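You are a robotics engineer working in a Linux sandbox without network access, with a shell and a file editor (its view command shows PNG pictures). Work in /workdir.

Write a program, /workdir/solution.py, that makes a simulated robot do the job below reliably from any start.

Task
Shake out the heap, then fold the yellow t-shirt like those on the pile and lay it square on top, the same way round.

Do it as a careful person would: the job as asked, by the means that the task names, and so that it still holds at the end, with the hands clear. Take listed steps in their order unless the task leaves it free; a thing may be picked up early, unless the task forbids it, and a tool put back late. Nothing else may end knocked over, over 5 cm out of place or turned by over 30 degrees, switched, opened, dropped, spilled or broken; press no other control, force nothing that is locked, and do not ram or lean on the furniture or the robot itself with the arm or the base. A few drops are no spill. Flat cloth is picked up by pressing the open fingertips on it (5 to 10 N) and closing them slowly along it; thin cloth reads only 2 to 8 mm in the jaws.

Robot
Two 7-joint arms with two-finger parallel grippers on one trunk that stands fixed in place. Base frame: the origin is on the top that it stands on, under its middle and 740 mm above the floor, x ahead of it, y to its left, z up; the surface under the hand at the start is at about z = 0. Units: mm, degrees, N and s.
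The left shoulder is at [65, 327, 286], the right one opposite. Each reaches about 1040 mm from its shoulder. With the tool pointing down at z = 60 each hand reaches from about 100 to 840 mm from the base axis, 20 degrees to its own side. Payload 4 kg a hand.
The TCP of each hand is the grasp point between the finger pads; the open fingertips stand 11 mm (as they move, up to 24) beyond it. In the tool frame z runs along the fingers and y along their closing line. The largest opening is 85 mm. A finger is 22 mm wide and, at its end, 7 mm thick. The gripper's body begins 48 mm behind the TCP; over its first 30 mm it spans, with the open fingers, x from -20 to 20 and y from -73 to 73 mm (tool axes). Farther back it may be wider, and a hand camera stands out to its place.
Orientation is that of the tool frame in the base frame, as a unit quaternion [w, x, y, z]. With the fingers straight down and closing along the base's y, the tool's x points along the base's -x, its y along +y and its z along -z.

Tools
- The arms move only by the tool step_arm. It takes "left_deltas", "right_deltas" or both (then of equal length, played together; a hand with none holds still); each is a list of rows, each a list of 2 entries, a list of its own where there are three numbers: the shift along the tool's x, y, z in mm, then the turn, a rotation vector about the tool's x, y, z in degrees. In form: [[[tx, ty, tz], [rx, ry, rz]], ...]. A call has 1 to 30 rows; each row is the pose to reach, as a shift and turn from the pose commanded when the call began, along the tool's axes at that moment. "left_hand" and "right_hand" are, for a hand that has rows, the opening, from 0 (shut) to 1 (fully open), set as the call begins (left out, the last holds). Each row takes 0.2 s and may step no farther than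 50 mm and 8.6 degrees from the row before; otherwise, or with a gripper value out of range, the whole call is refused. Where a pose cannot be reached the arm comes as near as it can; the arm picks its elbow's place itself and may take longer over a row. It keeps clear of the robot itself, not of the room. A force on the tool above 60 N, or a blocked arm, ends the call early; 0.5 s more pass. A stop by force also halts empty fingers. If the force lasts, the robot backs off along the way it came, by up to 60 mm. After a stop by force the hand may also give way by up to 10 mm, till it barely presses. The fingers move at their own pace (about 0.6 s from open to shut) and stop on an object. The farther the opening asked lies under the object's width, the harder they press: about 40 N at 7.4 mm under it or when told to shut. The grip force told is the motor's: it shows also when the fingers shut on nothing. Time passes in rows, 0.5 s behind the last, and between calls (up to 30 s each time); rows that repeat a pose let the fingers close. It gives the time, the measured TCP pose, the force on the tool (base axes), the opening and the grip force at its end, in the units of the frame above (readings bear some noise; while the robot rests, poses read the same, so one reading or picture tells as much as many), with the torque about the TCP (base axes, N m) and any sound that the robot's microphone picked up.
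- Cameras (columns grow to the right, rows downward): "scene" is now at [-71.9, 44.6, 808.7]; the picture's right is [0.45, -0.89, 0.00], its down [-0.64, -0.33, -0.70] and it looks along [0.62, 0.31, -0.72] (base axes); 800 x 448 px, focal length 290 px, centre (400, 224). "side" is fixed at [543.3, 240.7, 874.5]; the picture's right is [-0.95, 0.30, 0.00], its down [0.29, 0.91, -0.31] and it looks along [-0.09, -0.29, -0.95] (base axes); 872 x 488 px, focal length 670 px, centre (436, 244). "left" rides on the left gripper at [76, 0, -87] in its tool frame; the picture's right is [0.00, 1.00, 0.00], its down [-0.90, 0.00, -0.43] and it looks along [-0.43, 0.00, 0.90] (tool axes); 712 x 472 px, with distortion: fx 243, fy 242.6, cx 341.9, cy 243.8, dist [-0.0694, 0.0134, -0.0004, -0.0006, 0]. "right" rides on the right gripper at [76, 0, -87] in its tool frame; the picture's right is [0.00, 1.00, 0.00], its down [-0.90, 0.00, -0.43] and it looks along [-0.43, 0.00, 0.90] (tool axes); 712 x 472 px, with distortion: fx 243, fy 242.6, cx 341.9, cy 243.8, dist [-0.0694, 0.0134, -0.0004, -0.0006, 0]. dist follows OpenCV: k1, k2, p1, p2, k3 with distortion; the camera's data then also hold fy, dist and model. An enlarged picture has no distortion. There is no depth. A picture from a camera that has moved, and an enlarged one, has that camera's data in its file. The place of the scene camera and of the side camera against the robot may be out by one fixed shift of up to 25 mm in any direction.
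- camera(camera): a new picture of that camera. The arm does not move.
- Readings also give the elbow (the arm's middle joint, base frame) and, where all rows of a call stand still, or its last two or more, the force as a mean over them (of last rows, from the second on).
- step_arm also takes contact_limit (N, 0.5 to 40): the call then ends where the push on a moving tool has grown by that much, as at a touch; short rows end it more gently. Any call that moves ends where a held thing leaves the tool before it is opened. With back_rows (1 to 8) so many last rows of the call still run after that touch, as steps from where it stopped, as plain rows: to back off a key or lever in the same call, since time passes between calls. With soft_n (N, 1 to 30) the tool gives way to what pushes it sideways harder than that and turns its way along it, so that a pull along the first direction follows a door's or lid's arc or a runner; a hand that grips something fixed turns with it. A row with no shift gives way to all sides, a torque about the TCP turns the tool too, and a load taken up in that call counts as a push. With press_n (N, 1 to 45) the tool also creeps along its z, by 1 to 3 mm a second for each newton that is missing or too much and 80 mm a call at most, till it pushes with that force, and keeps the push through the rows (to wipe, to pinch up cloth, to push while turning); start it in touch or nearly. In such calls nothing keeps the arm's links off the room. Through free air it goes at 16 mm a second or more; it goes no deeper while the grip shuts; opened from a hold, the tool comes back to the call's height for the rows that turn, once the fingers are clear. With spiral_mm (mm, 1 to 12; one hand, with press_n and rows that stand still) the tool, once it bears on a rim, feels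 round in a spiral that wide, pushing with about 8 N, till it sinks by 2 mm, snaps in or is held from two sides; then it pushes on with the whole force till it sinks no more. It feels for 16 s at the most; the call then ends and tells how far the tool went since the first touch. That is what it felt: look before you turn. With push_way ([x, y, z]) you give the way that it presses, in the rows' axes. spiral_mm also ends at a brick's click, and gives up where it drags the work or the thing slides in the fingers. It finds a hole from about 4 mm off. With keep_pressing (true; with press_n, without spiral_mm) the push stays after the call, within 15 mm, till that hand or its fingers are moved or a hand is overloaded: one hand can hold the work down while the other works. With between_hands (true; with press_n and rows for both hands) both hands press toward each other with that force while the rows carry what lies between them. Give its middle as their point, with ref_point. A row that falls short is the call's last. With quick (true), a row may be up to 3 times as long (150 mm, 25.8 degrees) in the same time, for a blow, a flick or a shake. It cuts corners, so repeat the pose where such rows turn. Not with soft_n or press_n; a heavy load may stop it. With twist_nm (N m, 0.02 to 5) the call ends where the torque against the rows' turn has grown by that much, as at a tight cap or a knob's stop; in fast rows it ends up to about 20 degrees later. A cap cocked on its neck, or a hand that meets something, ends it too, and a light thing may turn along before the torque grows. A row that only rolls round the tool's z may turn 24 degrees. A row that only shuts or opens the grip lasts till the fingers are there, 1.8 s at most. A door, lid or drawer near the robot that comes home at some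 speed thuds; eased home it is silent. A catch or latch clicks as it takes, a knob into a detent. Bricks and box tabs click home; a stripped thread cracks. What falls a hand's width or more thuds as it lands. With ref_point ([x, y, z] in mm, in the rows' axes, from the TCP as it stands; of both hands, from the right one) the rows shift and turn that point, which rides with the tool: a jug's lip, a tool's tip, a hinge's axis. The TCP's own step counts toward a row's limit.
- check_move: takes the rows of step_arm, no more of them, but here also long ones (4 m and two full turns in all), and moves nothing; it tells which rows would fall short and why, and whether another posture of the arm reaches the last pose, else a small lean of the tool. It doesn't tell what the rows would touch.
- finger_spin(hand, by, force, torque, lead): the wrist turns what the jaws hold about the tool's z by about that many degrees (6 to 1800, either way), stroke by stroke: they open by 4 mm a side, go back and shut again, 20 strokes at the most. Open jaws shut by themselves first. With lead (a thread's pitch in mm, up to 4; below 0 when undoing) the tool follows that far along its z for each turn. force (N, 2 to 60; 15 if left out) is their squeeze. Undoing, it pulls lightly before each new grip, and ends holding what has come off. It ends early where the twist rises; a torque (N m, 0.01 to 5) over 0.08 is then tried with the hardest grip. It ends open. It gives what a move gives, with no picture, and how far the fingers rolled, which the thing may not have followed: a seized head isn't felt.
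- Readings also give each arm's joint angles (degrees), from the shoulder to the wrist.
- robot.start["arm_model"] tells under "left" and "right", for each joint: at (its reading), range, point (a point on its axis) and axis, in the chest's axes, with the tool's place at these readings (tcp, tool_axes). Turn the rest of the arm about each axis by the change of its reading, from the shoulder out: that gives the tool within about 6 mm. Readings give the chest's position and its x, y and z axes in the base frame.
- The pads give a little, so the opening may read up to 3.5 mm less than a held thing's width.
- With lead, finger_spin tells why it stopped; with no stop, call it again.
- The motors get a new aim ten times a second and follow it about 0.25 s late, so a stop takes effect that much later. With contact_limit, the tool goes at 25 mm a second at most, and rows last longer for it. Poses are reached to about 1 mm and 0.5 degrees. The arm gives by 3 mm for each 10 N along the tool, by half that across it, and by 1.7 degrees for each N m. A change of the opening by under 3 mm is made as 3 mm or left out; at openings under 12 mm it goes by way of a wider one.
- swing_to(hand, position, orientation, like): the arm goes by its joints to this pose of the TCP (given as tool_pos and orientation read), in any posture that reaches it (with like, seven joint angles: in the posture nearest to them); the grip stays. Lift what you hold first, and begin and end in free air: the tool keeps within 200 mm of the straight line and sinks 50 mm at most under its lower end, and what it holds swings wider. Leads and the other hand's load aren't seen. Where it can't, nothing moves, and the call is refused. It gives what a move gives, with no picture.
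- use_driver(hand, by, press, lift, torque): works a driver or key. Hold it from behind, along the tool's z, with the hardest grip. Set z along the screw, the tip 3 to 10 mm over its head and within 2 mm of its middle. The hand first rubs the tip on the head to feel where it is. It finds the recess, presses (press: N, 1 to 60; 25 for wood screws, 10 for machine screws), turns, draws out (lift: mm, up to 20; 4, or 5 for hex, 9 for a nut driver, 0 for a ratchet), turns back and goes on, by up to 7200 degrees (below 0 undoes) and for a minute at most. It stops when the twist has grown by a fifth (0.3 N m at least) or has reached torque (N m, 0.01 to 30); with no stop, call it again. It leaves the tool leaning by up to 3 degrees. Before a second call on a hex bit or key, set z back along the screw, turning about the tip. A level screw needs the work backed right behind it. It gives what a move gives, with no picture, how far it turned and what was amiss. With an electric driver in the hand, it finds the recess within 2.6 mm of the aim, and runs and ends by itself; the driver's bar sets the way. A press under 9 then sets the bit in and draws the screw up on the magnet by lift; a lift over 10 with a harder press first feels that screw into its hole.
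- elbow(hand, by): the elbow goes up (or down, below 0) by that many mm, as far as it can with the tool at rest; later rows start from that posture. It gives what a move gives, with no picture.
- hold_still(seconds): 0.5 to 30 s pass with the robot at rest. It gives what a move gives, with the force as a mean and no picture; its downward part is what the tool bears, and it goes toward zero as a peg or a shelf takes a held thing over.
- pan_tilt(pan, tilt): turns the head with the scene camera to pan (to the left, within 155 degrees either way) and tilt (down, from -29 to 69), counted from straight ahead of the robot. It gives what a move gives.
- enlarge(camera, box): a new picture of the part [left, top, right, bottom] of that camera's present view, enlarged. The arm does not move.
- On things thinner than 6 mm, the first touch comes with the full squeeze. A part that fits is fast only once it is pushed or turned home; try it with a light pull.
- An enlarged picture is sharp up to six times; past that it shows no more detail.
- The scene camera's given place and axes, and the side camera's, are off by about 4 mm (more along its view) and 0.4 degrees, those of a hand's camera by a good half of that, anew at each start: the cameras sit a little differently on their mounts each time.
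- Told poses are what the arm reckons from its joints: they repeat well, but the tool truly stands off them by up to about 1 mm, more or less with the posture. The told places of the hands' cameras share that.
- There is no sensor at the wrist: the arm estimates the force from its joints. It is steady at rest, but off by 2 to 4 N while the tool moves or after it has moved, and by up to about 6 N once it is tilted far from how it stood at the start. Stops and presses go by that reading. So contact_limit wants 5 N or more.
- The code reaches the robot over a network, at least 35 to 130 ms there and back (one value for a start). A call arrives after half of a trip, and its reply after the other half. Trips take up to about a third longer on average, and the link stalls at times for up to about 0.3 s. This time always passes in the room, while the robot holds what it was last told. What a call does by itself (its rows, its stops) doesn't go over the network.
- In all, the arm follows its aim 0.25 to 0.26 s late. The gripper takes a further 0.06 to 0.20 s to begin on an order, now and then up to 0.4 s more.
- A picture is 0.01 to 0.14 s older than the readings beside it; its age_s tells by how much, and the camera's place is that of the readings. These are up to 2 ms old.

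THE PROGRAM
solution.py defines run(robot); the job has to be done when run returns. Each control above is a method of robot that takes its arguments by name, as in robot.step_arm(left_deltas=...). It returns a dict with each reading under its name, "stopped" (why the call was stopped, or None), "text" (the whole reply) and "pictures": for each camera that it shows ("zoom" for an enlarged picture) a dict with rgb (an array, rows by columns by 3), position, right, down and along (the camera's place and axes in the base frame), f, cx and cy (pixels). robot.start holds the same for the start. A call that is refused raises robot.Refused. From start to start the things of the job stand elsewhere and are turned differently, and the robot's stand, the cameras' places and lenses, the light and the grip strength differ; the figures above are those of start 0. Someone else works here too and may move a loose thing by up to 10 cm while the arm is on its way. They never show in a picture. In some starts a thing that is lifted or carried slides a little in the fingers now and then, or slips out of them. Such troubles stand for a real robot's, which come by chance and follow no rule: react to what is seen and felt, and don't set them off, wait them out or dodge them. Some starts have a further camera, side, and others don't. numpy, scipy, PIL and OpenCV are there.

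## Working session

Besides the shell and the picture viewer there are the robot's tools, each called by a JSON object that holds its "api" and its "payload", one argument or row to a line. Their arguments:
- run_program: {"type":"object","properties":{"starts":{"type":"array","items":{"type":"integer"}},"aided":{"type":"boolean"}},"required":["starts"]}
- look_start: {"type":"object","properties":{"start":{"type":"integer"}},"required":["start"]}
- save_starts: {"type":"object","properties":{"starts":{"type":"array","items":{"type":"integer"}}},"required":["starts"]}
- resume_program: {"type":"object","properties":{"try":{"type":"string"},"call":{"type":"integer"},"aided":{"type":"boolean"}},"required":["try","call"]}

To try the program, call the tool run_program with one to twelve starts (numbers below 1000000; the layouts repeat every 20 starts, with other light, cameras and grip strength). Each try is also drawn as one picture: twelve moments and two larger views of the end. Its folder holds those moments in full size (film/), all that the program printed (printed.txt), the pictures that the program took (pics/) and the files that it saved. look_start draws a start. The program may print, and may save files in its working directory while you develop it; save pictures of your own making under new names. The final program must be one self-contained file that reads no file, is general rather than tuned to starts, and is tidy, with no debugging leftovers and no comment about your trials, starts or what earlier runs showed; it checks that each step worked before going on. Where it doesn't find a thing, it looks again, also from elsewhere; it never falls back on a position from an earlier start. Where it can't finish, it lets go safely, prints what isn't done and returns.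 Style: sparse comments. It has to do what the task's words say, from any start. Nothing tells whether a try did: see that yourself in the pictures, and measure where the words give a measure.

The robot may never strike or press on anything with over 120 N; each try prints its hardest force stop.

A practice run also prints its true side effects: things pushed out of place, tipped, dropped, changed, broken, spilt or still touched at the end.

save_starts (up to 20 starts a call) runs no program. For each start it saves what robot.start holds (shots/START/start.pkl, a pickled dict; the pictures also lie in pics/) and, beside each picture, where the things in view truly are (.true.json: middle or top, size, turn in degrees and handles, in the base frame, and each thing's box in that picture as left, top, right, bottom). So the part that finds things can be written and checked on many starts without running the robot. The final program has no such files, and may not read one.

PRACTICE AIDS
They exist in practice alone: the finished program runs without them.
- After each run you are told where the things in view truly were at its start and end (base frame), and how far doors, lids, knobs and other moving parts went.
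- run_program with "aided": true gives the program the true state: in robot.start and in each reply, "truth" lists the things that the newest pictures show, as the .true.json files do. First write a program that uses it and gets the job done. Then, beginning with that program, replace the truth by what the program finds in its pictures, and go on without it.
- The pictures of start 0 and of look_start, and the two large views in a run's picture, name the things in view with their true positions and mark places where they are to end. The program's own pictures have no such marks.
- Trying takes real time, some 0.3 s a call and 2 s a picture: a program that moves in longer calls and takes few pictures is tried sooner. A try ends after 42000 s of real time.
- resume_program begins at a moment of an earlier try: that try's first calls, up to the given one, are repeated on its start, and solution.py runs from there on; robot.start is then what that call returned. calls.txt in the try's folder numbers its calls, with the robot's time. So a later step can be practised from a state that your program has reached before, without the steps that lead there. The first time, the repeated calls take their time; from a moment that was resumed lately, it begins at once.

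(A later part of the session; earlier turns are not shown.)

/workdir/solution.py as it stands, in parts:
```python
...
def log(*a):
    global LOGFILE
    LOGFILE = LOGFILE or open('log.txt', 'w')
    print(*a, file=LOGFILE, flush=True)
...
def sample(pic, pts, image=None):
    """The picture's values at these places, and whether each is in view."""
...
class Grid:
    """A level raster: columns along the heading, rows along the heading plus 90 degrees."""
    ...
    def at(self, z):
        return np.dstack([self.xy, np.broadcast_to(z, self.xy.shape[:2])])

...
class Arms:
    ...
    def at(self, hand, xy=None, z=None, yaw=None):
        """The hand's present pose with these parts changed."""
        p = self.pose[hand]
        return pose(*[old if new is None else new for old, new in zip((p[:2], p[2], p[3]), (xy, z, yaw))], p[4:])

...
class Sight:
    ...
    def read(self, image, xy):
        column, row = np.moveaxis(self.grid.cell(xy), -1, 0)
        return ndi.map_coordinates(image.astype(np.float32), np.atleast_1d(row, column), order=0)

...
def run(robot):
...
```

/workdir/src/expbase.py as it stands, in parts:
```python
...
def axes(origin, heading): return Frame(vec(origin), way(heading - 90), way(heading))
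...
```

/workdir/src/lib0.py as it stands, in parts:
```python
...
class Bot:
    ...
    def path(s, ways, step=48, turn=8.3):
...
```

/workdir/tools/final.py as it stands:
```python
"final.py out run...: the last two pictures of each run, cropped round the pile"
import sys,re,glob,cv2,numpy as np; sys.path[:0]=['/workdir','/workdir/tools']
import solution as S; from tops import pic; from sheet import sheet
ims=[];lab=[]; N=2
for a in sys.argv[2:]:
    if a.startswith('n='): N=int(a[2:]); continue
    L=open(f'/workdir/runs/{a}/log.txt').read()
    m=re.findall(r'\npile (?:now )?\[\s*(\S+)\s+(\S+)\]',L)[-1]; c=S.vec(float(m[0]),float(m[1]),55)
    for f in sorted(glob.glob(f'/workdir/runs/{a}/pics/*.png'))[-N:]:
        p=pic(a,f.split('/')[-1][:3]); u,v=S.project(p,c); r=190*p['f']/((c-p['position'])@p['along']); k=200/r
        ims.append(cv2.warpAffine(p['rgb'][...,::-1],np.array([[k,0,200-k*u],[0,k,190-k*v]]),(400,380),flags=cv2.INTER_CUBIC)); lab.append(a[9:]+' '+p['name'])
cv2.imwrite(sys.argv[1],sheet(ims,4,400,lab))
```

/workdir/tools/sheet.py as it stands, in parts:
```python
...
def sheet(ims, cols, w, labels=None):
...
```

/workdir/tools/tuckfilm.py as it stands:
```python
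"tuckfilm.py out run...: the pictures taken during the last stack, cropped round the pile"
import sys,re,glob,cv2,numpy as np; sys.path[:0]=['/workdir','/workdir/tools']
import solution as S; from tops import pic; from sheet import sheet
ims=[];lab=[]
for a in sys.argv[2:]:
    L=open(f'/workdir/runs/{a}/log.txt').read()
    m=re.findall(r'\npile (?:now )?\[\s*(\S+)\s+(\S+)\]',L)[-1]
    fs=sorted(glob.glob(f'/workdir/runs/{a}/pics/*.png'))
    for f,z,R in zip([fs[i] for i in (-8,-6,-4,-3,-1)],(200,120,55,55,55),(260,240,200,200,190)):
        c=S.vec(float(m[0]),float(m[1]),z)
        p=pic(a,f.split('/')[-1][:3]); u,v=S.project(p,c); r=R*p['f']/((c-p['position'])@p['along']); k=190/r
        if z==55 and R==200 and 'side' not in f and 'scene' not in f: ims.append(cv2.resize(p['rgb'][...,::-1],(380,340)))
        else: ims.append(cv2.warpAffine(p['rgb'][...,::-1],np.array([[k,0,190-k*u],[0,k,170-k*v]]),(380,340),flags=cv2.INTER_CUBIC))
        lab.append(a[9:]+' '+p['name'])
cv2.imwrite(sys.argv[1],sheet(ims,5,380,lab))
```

View /workdir/v/f.png

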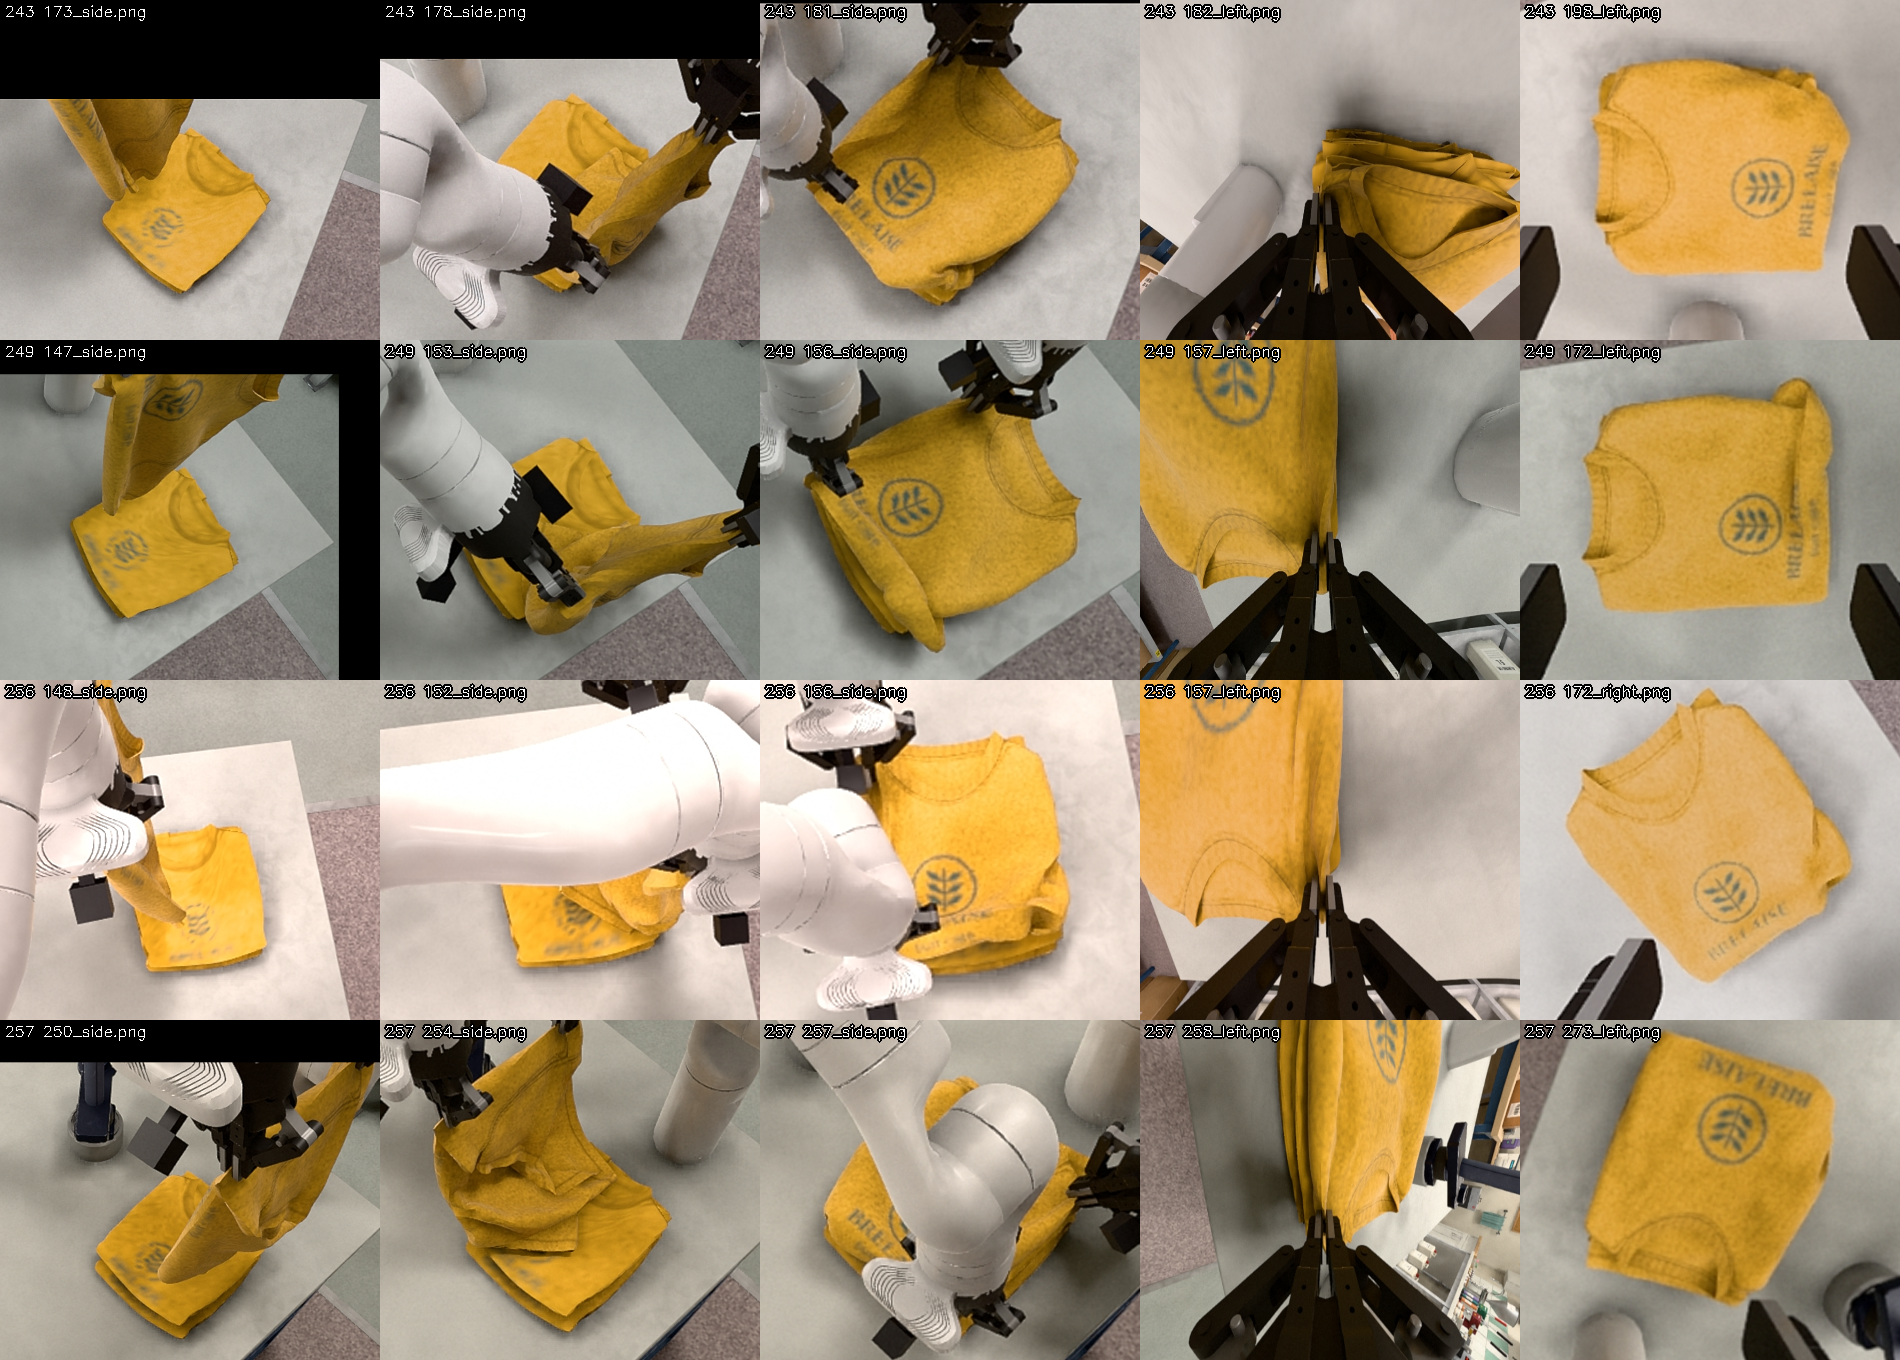

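```bash
cd /workdir; python3 tools/tuckfilm.py v/f.png 018_start240 018_start250 018_start258 018_start248; python3 tools/tuckfilm.py v/g.png 018_start244 018_start245 018_start254; for r in runs/016* runs/017* runs/018*; do grep -E "^stack|   stack" $r/log.txt | cut -c1-330 | sed "s|^|${r#runs/} |"; done
```

```text
016_start200    stack 5.7 side 1 gap 29 [326. 120.   0.  66.  -2.  -5.] [254. -39.   0.  66.   2.   5.] | [326. 503. 239. 148.   7.  -4.] [467. 401. 239. 148.  10.  31.] | [218. 333.  61. 148. -10. -31.] [364. 237.  61. 148.  -7.   4.]
016_start200 stack [-14.  -4.] -1.2 [205. 229.] 64.0 mark [ 14. -48.] out 14
016_start202    stack 16.7 side -1 gap 78 [493. 115.   0.  66.  -2.  -5.] [ 423.  -45.    0. -114.    2.    5.] | [230. 552. 239. 135.   6.  -6.] [347. 422. 239. -45.  12.  23.] | [375. 695.  61. 135.   6.  -6.] [494. 568.  61. -45.  20.  59.]
016_start202 stack [13. -0.] 6.5 [211. 235.] 64.0 mark [ -7. -45.] out 9
016_start207    stack 16.7 side -1 gap 29 [460. -26.   0.  29.  -4.  -2.] [ 308. -111.    0.   29.    4.    2.] | [148. 379. 240. 126.   5.  -6.] [250. 238. 240. 126.  -5.   6.] | [314. 499.  62. 126.   5.  -6.] [415. 357.  62. 126.   3.  12.]
016_start207 stack [ 5. -1.] 0.2 [209. 240.] 58.0 mark [-16. -57.] out 5
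016_start215    stack 5.0 side 1 gap 29 [375.  89.   0.  29.  -4.  -2.] [222.   6.   0.  29.   4.   2.] | [342. 446. 239. 140.   6.  -5.] [470. 329. 239. 140.   7.  21.] | [212. 293.  61. 140. -16. -32.] [343. 178.  61. 140.  -6.   5.]
016_start215 stack [-12.  -4.] -0.3 [210. 240.] 58.0 mark [  1. -39.] out 11
017_start222    stack 10.0 side 1 gap 29 [413. 191.   0. -31.   4.  -3.] [562. 100.   0. -31.  -4.   3.] | [412. 708. 252. -58.   4.  -7.] [490. 552. 252. -58.  22.  59.] | [240. 600.  60. -58.   4.  -7.] [332. 452.  60. -58.   1.  22.]
017_start222 stack [ 5. -1.] 1.0 [215. 222.] 66.0 mark [-12. -45.] out 8
017_start226    stack 4.2 side 1 gap 29 [316. -16.   0. -35.   4.  -3.] [ 458. -116.    0.  -35.   -4.    3.] | [ 719. -192.  252. -126.   22.  -26.] [ 625. -338.  252. -126.    5.    6.] | [ 565.  -78.   60. -126.   -5.   -6.] [ 462. -218.   60. -126.    5.    6.]
017_start226 stack [ 9. 12.] 3.5 [231. 238.] 62.0 mark [-21. -49.] out 9
017_start231    stack 6.1 side 1 gap 29 [378.  95.   0. -34.   4.  -3.] [522.  -3.   0. -34.  -4.   3.] | [367. 580. 253. -68.   3.  -7.] [428. 416. 253. -68.   8.  30.] | [180. 503.  61. -68.   1. -10.] [246. 342.  61. -68.  -3.   7.]
017_start231 stack [ 6. -1.] -2.3 [216. 235.] 60.0 mark [ -8. -53.] out 7
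017_start233    stack 5.2 side 1 gap 29 [351. 173.   0.  42.  -4.  -3.] [221.  57.   0.  42.   4.   3.] | [395. 514. 253. 104.   2.  -8.] [433. 344. 253. 104.   5.  21.] | [198. 467.  61. 104.  -3. -12.] [239. 297.  61. 104.  -2.   8.]
017_start233 stack [11.  0.] 2.7 [216. 229.] 66.0 mark [  7. -47.] out 10
017_start236    stack 11.2 side 1 gap 19 [284. 245.   0.  85.   1.  15.] [223.  82.   0. -90.  -0.   5.] | [ 584. -225.  253.   61.    8.  -20.] [ 467. -355.  253. -114.    6.    6.] | [443. -88.  61.  61.  -6.  -6.] [ 322. -213.   61. -114.    4.    5.]
017_start236 stack [ 6. -1.] -2.9 [211. 234.] 66.0 mark [  9. -41.] out 12
017_start239    stack 11.2 side 1 gap 29 [317. 250.   0.  55.  -3.  -4.] [218. 108.   0.  55.   3.   4.] | [353. 688. 252. 120.   4.  -7.] [428. 531. 252. 120.  14.  49.] | [177. 587.  60. 120.   4.  -7.] [263. 436.  60. 120.  -2.  16.]
017_start239 stack [7. 1.] 0.9 [208. 230.] 66.0 mark [  7. -46.] out 9
018_start240    stack 5.8 side 1 gap 29 mast [236, 159, 236, 158] [287. -88.   0. -35.   4.  -3.] [ 430. -187.    0.  -35.   -4.    3.] | [324. 508. 254. -34.   7.  -4.] [463. 403. 254. -34.  11.  31.] | [215. 343.  62. -34. -10. -29.] [358. 244.  62. -34.  -7.   4.]
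018_start240 stack [-7. -2.] 1.8 [219. 229.] 62.0 mark [  1. -49.] out 8
018_start243    stack 8.5 side 1 gap 70 mast [236, 150, 236, 102] [387. 167.   0. 126.   3.  -4.] [490.  27.   0. -54.  -3.   4.] | [337. 539. 252. 115.   3.  -7.] [406. 379. 252. -65.   5.  24.] | [156. 455.  60. 115.  -5. -19.] [229. 296.  60. -65.  -3.   7.]
018_start243 stack [ 2. -9.] -2.7 [197. 221.] 84.0 mark [-12. -44.] out 7
018_start244    stack 29.6 side -1 gap 24 mast [78, 20, 213, 150] [408.   7.   0. -39.   4.  -3.] [ 544. -101.    0.  -39.   -4.    3.] | [ 59. 172. 252. -75.   2.  -8.] [105.   4. 252. -75.  -2.   8.] | [254. 225.  60. -75.  -8.  -2.] [299.  57.  60. -75.  -2.   8.]
018_start244 stack [-1.  7.] -0.6 [200. 239.] 66.0 mark [-16. -52.] out 13
018_start245    stack 11.3 side -1 gap 24 mast [70, 114, 236, 182] [480. -10.   0. -69.   2.  -5.] [ 541. -173.    0.  -69.   -2.    5.] | [ 81. 145. 254. -53.   5.  -6.] [186.   6. 254. -53.  -5.   6.] | [242. 268.  62. -53. -14. -21.] [346. 129.  62. -53.  -5.   6.]
018_start245 stack [-5.  3.] -0.1 [205. 234.] 68.0 mark [ -6. -55.] out 7
018_start248    stack 13.3 side -1 gap 29 mast [96, 139, 236, 186] [407.  19.   0. -39.   4.  -3.] [542. -89.   0. -39.  -4.   3.] | [ 80. 173. 252. -45.  13. -13.] [202.  49. 252. -45. -13.  13.] | [225. 317.  60. -45.  -9. -34.] [345. 190.  60. -45. -13.  13.]
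018_start248 stack [-3.  6.] -1.2 [197. 238.] 68.0 mark [-14. -46.] out 14
018_start249    stack 7.4 side 1 gap 29 mast [236, 144, 236, 108] [409. 164.   0. -35.   4.  -3.] [552.  64.   0. -35.  -4.   3.] | [359. 652. 253. -51.   5.  -6.] [457. 507. 253. -51.  15.  48.] | [202. 526.  61. -51.   5.  -6.] [311. 390.  61. -51.   0.  11.]
018_start249 stack [-0.  0.] 1.9 [215. 235.] 58.0 mark [-18. -40.] out 14
018_start250    stack 2.8 side 1 gap 29 mast [236, 154, 236, 140] [337.  -2.   0. -40.   4.  -3.] [ 471. -113.    0.  -40.   -4.    3.] | [443. 490. 253. -70.   3.  -8.] [495. 324. 253. -70.  19.  16.] | [255. 421.  61. -70.  -3. -10.] [314. 258.  61. -70.  -3.   8.]
018_start250 stack [-0.  5.] 0.4 [225. 235.] 60.0 mark [ -5. -54.] out 9
018_start254    stack 14.5 side -1 gap 21 mast [36, 158, 236, 178] [447.  18.   0. -49.   3.  -4.] [ 561. -113.    0.  -49.   -3.    4.] | [ 86. 106. 253. -40.   6.  -5.] [219.  -7. 253. -40.  -6.   5.] | [218. 262.  61. -40. -18. -33.] [348. 147.  61. -40.  -6.   5.]
018_start254 stack [ 1. -0.] 0.5 [211. 238.] 58.0 mark [-19. -44.] out 8
018_start256    stack 2.4 side 1 gap 29 mast [213, 236, 217, 219] [262.  83.   0. -67.   2.  -5.] [330. -77.   0. -67.  -2.   5.] | [ 581. -201.  253. -136.    6.  -18.] [ 461. -328.  253. -136.    6.    6.] | [ 445.  -62.   61. -136.   -6.   -6.] [ 320. -184.   61. -133.    5.    6.]
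018_start256 stack [2. 4.] 0.3 [215. 228.] 60.0 mark [-14. -47.] out 11
018_start257    stack 11.9 side -1 gap 20 mast [49, 157, 236, 177] [402.  15.   0. -39.   4.  -3.] [538. -94.   0. -39.  -4.   3.] | [ 90. 119. 251. -41.   6.  -5.] [221.   4. 251. -41.  -6.   5.] | [226. 272.  59. -41. -16. -30.] [354. 155.  59. -41.  -6.   5.]
018_start257 stack [-1. -5.] 2.2 [200. 235.] 64.0 mark [  5. -58.] out 9
018_start258    stack 5.1 side 1 gap 78 mast [236, 141, 236, 141] [388. 163.   0. 127.   3.  -4.] [493.  25.   0. -53.  -3.   4.] | [370. 582. 253. 136.   6.  -6.] [486. 451. 253. -44.  23.  35.] | [232. 439.  61. 136.  -2. -13.] [356. 317.  61. -44.  -6.   6.]
018_start258 stack [2. 1.] -0.3 [220. 234.] 60.0 mark [-12. -42.] out 12
```

View /workdir/v/f.png

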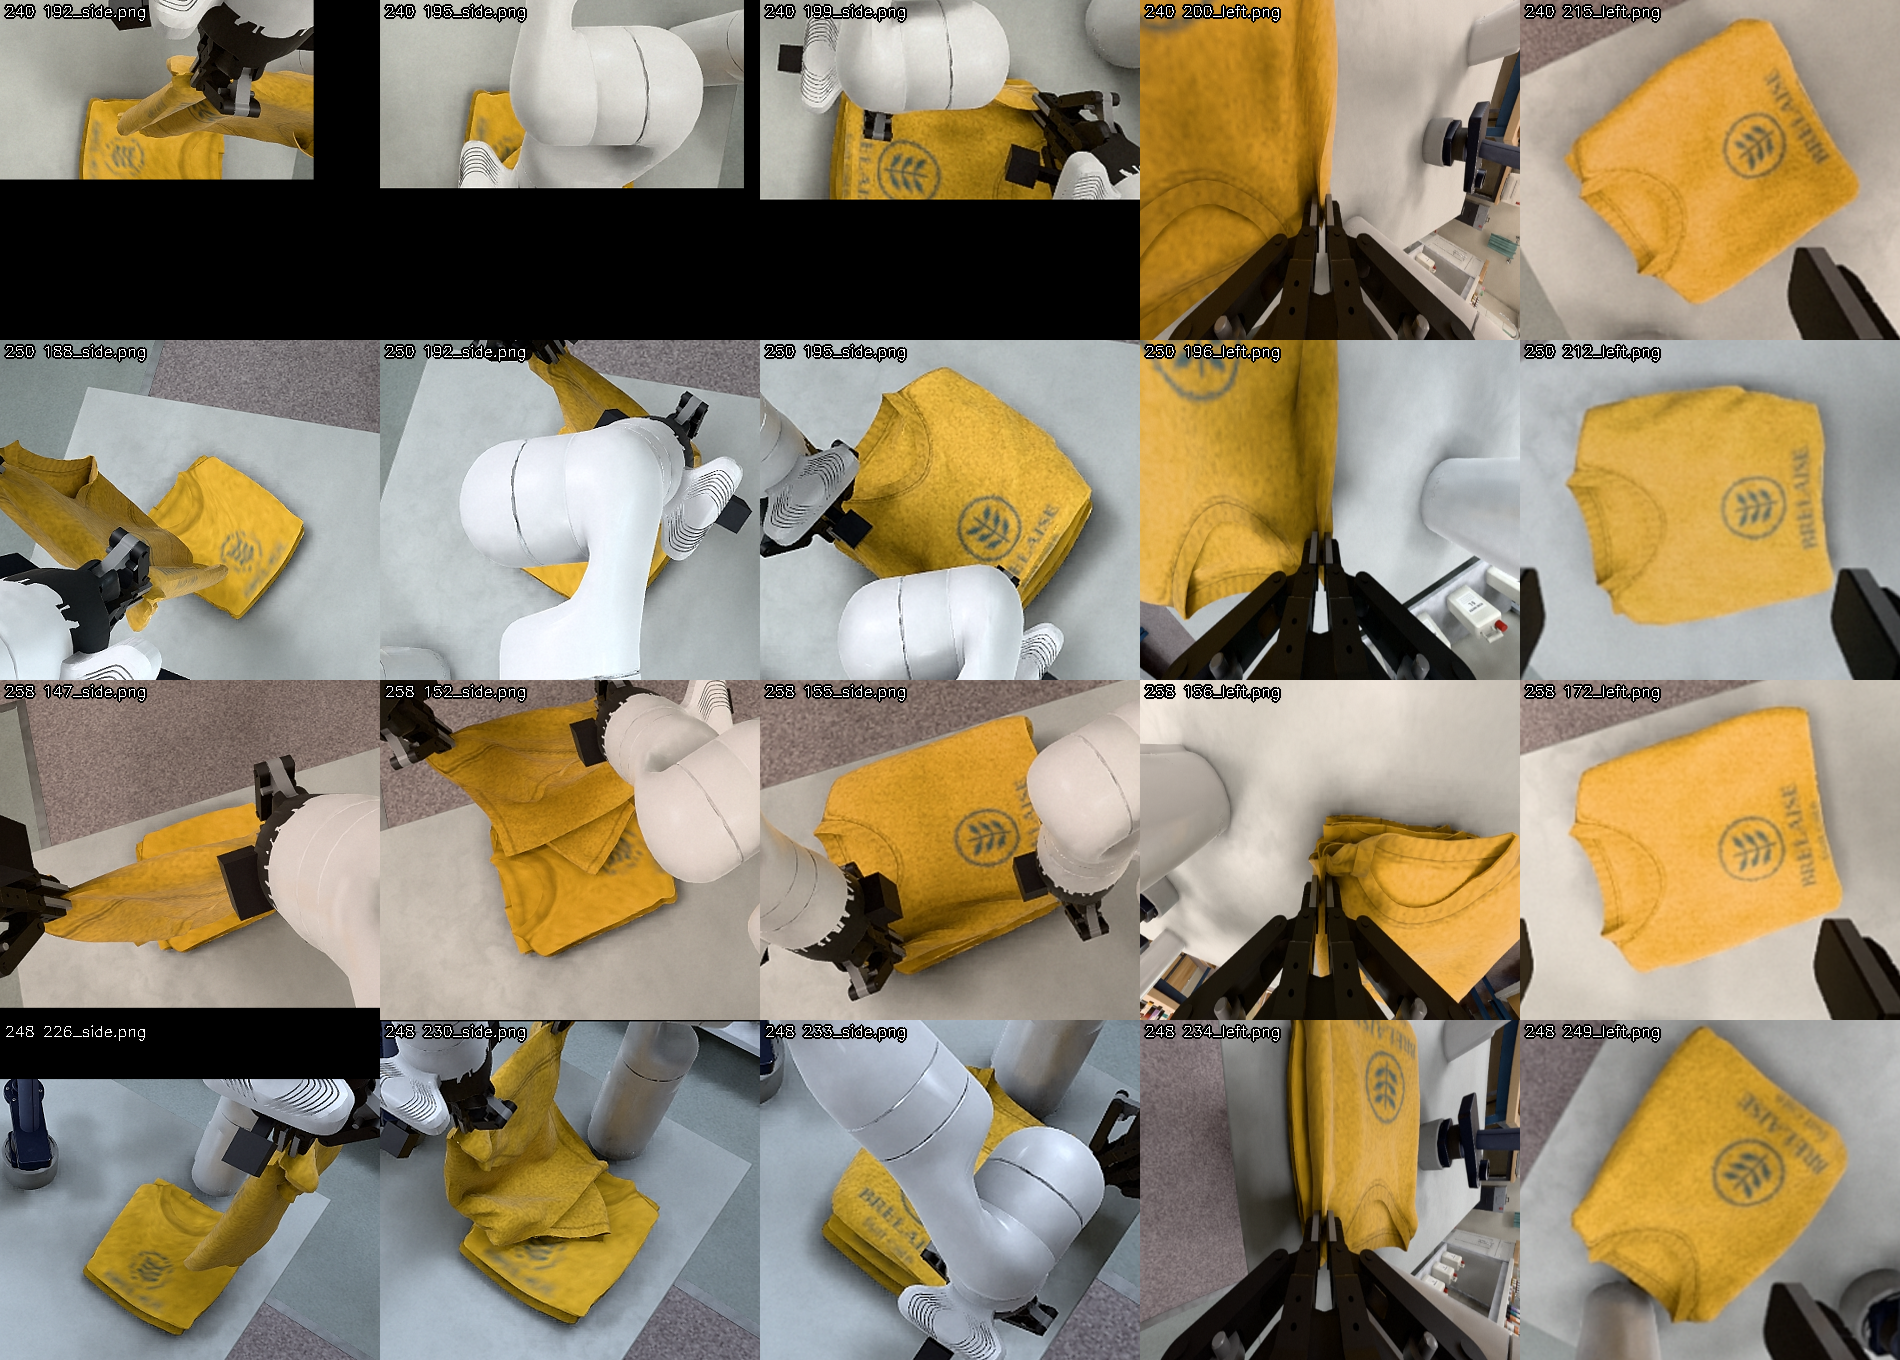

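```bash
cd /workdir && R="016_start200 016_start202 016_start207 016_start215 017_start222 017_start226 017_start231 017_start233 017_start236 017_start239"; python3 tools/final.py v/f.png n=1 $R 018_start245 018_start254; for r in $R 018_start2{40,43,44,45,48,49,50,54,56,57,58}; do echo $r $(grep -E "camera.*truth" runs/$r/log.txt | tail -4 | sed -E 's/.*\] ([0-9.]+ [0-9.]+) C.*/\1/' | tr '\n' '|') $(grep -E "halved" runs/$r/log.txt | tail -1 | cut -c25-) $(grep "stack/pinch" runs/$r/log.txt | tail -1 | grep -oE "w[0-9.]+"); done
```

```text
016_start200 0.25 86.0|0.25 86.0|0.27 86.0|0.27 86.0| 66 length 235 mark 57.0 [0.0, 0.0, 0.0, 0.019, 0.029] w6.5 w4.4
016_start202 0.26 82.0|0.26 82.0|0.28 84.0|0.28 84.0| length 244 mark 60.0 [0.0, 0.0, 0.0, 0.001, 0.019] w4.3 w3.2
016_start207 0.28 76.0|0.28 77.0|0.3 72.0|0.3 72.0| length 243 mark 53.0 [0.0, 0.0, 0.0, 0.0, 0.014] w4.8 w5.9
016_start215 0.27 85.0|0.27 85.0|0.29 88.0|0.29 88.0| 29 length 249 mark 64.0 [0.0, 0.0, 0.0, 0.0, 0.017] w6.8 w6.0
017_start222 0.27 99.0|0.28 99.0|0.28 86.0|0.28 86.0| 9 length 238 skew 3.0 mark 57.0 [0.0, 0.0, 0.0, 0.002, 0.019] w6.7 w5.2
017_start226 0.3 79.0|0.3 78.0|0.3 76.0|0.3 76.0| 5 length 250 skew 9.0 mark 57.0 [0.0, 0.0, 0.0, 0.035, 0.043] w6.4 w3.6
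017_start231 0.29 87.0|0.29 87.0|0.29 77.0|0.29 77.0| 6 length 245 skew 9.0 mark 55.0 [0.0, 0.0, 0.0, 0.002, 0.015] w5.0 w5.0
017_start233 0.3 87.0|0.3 87.0|0.3 82.0|0.3 82.0| length 246 skew -21.0 mark 63.0 [0.0, 0.0, 0.0, 0.023, 0.032] w4.0 w4.0
017_start236 0.28 86.0|0.28 86.0|0.29 74.0|0.29 74.0| length 245 skew -6.0 mark 65.0 [0.0, 0.0, 0.033, 0.001, 0.013] w5.2 w3.3
017_start239 0.28 88.0|0.28 88.0|0.28 75.0|0.28 75.0| length 246 skew -9.0 mark 64.0 [0.0, 0.0, 0.0, 0.0, 0.012] w8.4 w3.0
018_start240 0.27 87.0|0.27 87.0|0.29 78.0|0.29 78.0| 145 length 239 skew 0 mark 49.0 [0.0, 0.0, 0.0, 0.018, 0.028] w5.2 w4.0
018_start243 0.26 94.0|0.26 94.0|0.28 83.0|0.28 83.0| 6 length 243 skew 12.0 mark 54.0 [0.0, 0.067, 0.0, 0.006, 0.017] w3.7 w6.4
018_start244 0.27 86.0|0.27 86.0|0.29 85.0|0.29 85.0| 141 length 250 skew 12.0 mark 60.0 [0.0, 0.0, 0.0, 0.003, 0.021] w5.1 w5.5
018_start245 0.27 81.0|0.27 82.0|0.28 80.0|0.28 80.0| 111 length 239 skew 2.9999999999999996 mark 55.0 [0.0, 0.0, 0.0, 0.016, 0.028] w6.8 w4.3
018_start248 0.26 80.0|0.26 80.0|0.28 77.0|0.28 77.0| 141 length 248 skew 12.0 mark 61.0 [0.0, 0.0, 0.0, 0.016, 0.027] w6.0 w3.9
018_start249 0.27 97.0|0.27 97.0|0.29 78.0|0.29 78.0| 5 length 250 skew 18.0 mark 65.0 [0.0, 0.0, 0.0, 0.006, 0.016] w6.4 w3.9
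018_start250 0.28 87.0|0.28 87.0|0.3 80.0|0.3 80.0| 0 length 243 skew -3.6739403974420594e-16 mark 53.0 [0.0, 0.0, 0.0, 0.008, 0.023] w4.8 w3.2
018_start254 0.28 79.0|0.28 79.0|0.29 74.0|0.29 74.0| 131 length 247 skew 15.0 mark 62.0 [0.0, 0.0, 0.0, 0.002, 0.014] w4.4 w6.4
018_start256 0.26 102.0|0.26 102.0|0.28 90.0|0.28 90.0| 3 length 234 skew 15.0 mark 57.0 [0.0, 0.0, 0.0, 0.016, 0.025] w5.9 w3.7
018_start257 0.27 93.0|0.27 93.0|0.29 79.0|0.29 79.0| 141 length 247 skew -3.000000000000001 mark 54.0 [0.0, 0.0, 0.0, 0.009, 0.02] w3.2 w6.0
018_start258 0.28 88.0|0.28 88.0|0.3 72.0|0.3 72.0| 7 length 247 skew 15.0 mark 58.0 [0.0, 0.15, 0.0, 0.002, 0.008] w6.1 w2.9
```

View /workdir/v/f.png

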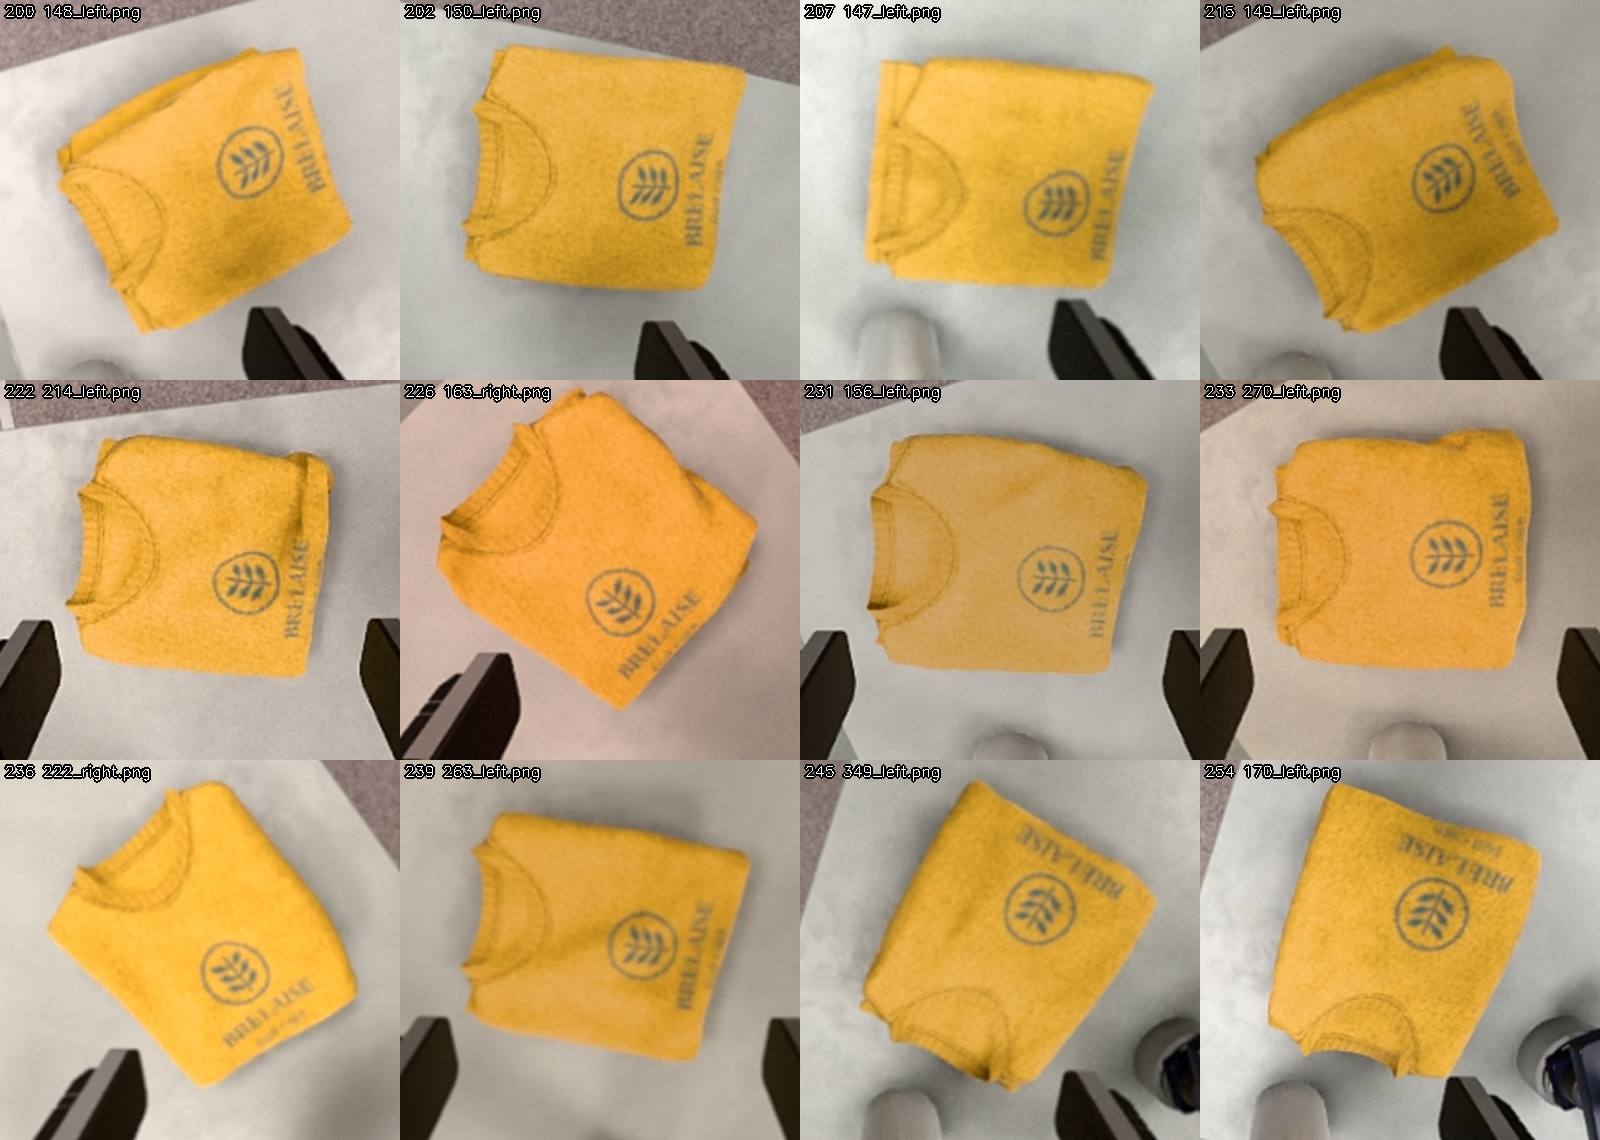

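```bash
cd /workdir && cat runs/018_start243/printed.txt | head; tail -5 runs/018_start243/calls.txt | cut -c1-600; cat shots/0/pics/000_side.true.json | head -120; cat exp.sh; cat src/xq.py
```

```text
164 291.7 s camera
165 293.1 s step_arm
166 293.1 s camera
167 294.7 s step_arm
168 295.7 s step_arm
{"time_s": 0.0, "things": [{"name": "yellow t-shirt", "centre": [623.0, 85.0, 35.0], "corners": [[743.0, 129.0, 4.0], [527.0, 145.0, 11.0], [510.0, 43.0, 7.0], [666.0, 3.0, 10.0]], "top_z": 128.0, "own_corners": [[676.0, 146.0, 2.0], [643.0, 75.0, 1.0], [535.0, 133.0, 1.0], [717.0, 88.0, 3.0]], "lies_open": 0.18, "neck": [525.0, 44.0, 2.0], "box": [253, 291, 431, 444]}, {"name": "folded yellow t-shirt", "centre": [329.0, 371.0, 31.0], "size": [215.0, 244.0, 21.0], "yaw": 59.0, "tilt": 0, "foot_top_z": [21.0, 41.0], "box": [550, 419, 755, 488]}, {"name": "folded yellow t-shirt", "centre": [322.0, 368.0, 10.0], "size": [215.0, 244.0, 21.0], "yaw": 57.0, "tilt": 0, "foot_top_z": [-2.0, 22.0], "box": [544, 415, 678, 488]}]}#!/bin/sh
cd /workdir; ./build.sh; cat src/expbase.py src/$1.py >> solution.py
def run(robot):
    import pickle
    rng = np.random.default_rng(int(abs(robot.start['left_tool_pos'][0]) * 10))
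    rec = []
    class Rec:
        start = robot.start; Refused = robot.Refused
        def __getattr__(s, name):
            def call(**kw):
                try: L = getattr(robot, name)(**kw)
                except robot.Refused as e: rec.append((name, kw, {'refused': str(e)})); raise
                rec.append((name, kw, {k: v for k, v in L.items() if k not in ('pictures', 'truth')})); return L
            return call
    arms = Arms(Rec())
    rest = lambda h: arms.plain(h, arms.shoulder[h][:2] + way(20 if h == LEFT else -20) * 400, 330)
    for h in HANDS: arms.swing(h, rest(h))
    def target(h):
        s = 1 if h == LEFT else -1
        while True:
            hd = rng.uniform(-50, 25) * s; xy = arms.shoulder[h][:2] + way(hd) * rng.uniform(220, 650)
            if xy[1] * s > 130 and xy[0] > 190: return pose(xy, rng.uniform(150, 450), hd + rng.uniform(-140, 140))
    for k in range(26):
        goal = {h: target(h) for h in HANDS}
        if k % 4 == 3:
            rows, g = arms.rows([goal], 100, 16)
            for r in rows: arms.now = arms.robot.step_arm(**arms.deltas([r]), quick=True)
            for h in HANDS: arms.pose[h] = arms.read_pose(h, g[h][3])
        else: arms.move(goal, step=(100, 70, 46)[k % 4])
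        for h in HANDS:
            q = arms.now[h + '_joint angles']
            if abs(q[2]) > 25 and k % 3 == 0 or abs(q[2]) > 70:
                try: arms.now = arms.robot.elbow(hand=h, by=150)
                except robot.Refused: pass
            if abs(arms.now[h + '_joint angles'][2]) > 70:
                try: arms.swing(h, rest(h))
                except robot.Refused: pass
    for h in HANDS: arms.swing(h, rest(h))
    for k in range(120):
        c = vec(rng.uniform(180, 550), rng.uniform(-350, 500)); line = way(90 + rng.uniform(-70, 70)); z = rng.uniform(100, 450); span = rng.uniform(90, 220)
        goal = {h: pose(c + s * line * span / 2, z, 0, rng.normal(0, 8, 2)) for h, s in zip(HANDS, (1, -1))}
        for h in HANDS: goal[h][3] = arms.heading(h, goal[h]) + rng.uniform(-150, 150)
        rows, _ = arms.rows([goal], 100, 16)
        arms.robot.check_move(**arms.deltas(rows[:30]))
    pickle.dump(({k: v for k, v in robot.start.items() if k not in ('pictures', 'truth')}, rec), open('rec.pkl', 'wb'))
```

```bash
cd /workdir && cat > tools/heights.py <<'E'
"heights.py out run[:n1,n2]...: stereo height maps of the packets"
import sys,re,glob,cv2,numpy as np; sys.path[:0]=['/workdir','/workdir/tools']
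import solution as S; from tops import pic; from sheet import sheet
from scipy import ndimage as ndi
def relief(pics,g,zs=np.arange(30,110,2.)):
    cost=[]
    for z in zs:
        L=[np.log(S.sample(p,g.at(z))[0][...,:2].astype(np.float32).mean(2)+5) for p in pics]
        a,b=[cv2.GaussianBlur(l,(0,0),.8)-cv2.GaussianBlur(l,(0,0),5) for l in L]
        B=lambda x:cv2.GaussianBlur(x,(0,0),5)
        cost.append(B(a*b)/np.sqrt(B(a*a)*B(b*b)+1e-12))
    c=ndi.gaussian_filter(np.array(cost),(1,2,2))
    return zs[c.argmax(0)],c.max(0)
if __name__=='__main__':
  ims=[];lab=[]
  for a in sys.argv[2:]:
    L=open(f'/workdir/runs/{a}/log.txt').read()
    m=re.findall(r'\npile now \[\s*(\S+)\s+(\S+)\] (\S+)',L)[-1]
    fs=sorted(glob.glob(f'/workdir/runs/{a}/pics/*.png'))[-2:]
    pics=[pic(a,f.split('/')[-1][:3]) for f in fs]
    g=S.Grid((float(m[0]),float(m[1])),150,1.5,float(m[2])-90)
    h,c=relief(pics,g)
    im=cv2.applyColorMap(np.clip((h-40)*5,0,255).astype(np.uint8),cv2.COLORMAP_TURBO); im[c<.3]//=4
    rgb=S.sample(pics[0],g.at(62))[0][...,::-1]
    core=(np.abs(g.xy-g.centre)@np.eye(2)).max(-1)<1e9; loc=(g.xy-g.centre)@g.axes.T; core=(np.abs(loc)<(90,100)).all(-1)
    tz=re.findall(r'\] \S+ (\S+) C',L)[-1]
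    ims.append(np.hstack([rgb[::-1],im[::-1]])); lab.append(f"{a[9:]} top {tz} {np.percentile(h[core&(c>.3)],[10,50,90]).astype(int)}")
  cv2.imwrite(sys.argv[1],sheet(ims,4,402,lab))
E
R="016_start200 016_start202 016_start207 016_start215 017_start222 017_start226 017_start231 017_start233 017_start236 017_start239"; python3 tools/heights.py v/f.png $R 018_start2{40,43,44,45,48,49,50,54,56,57,58}
```

```text
(no output)
```

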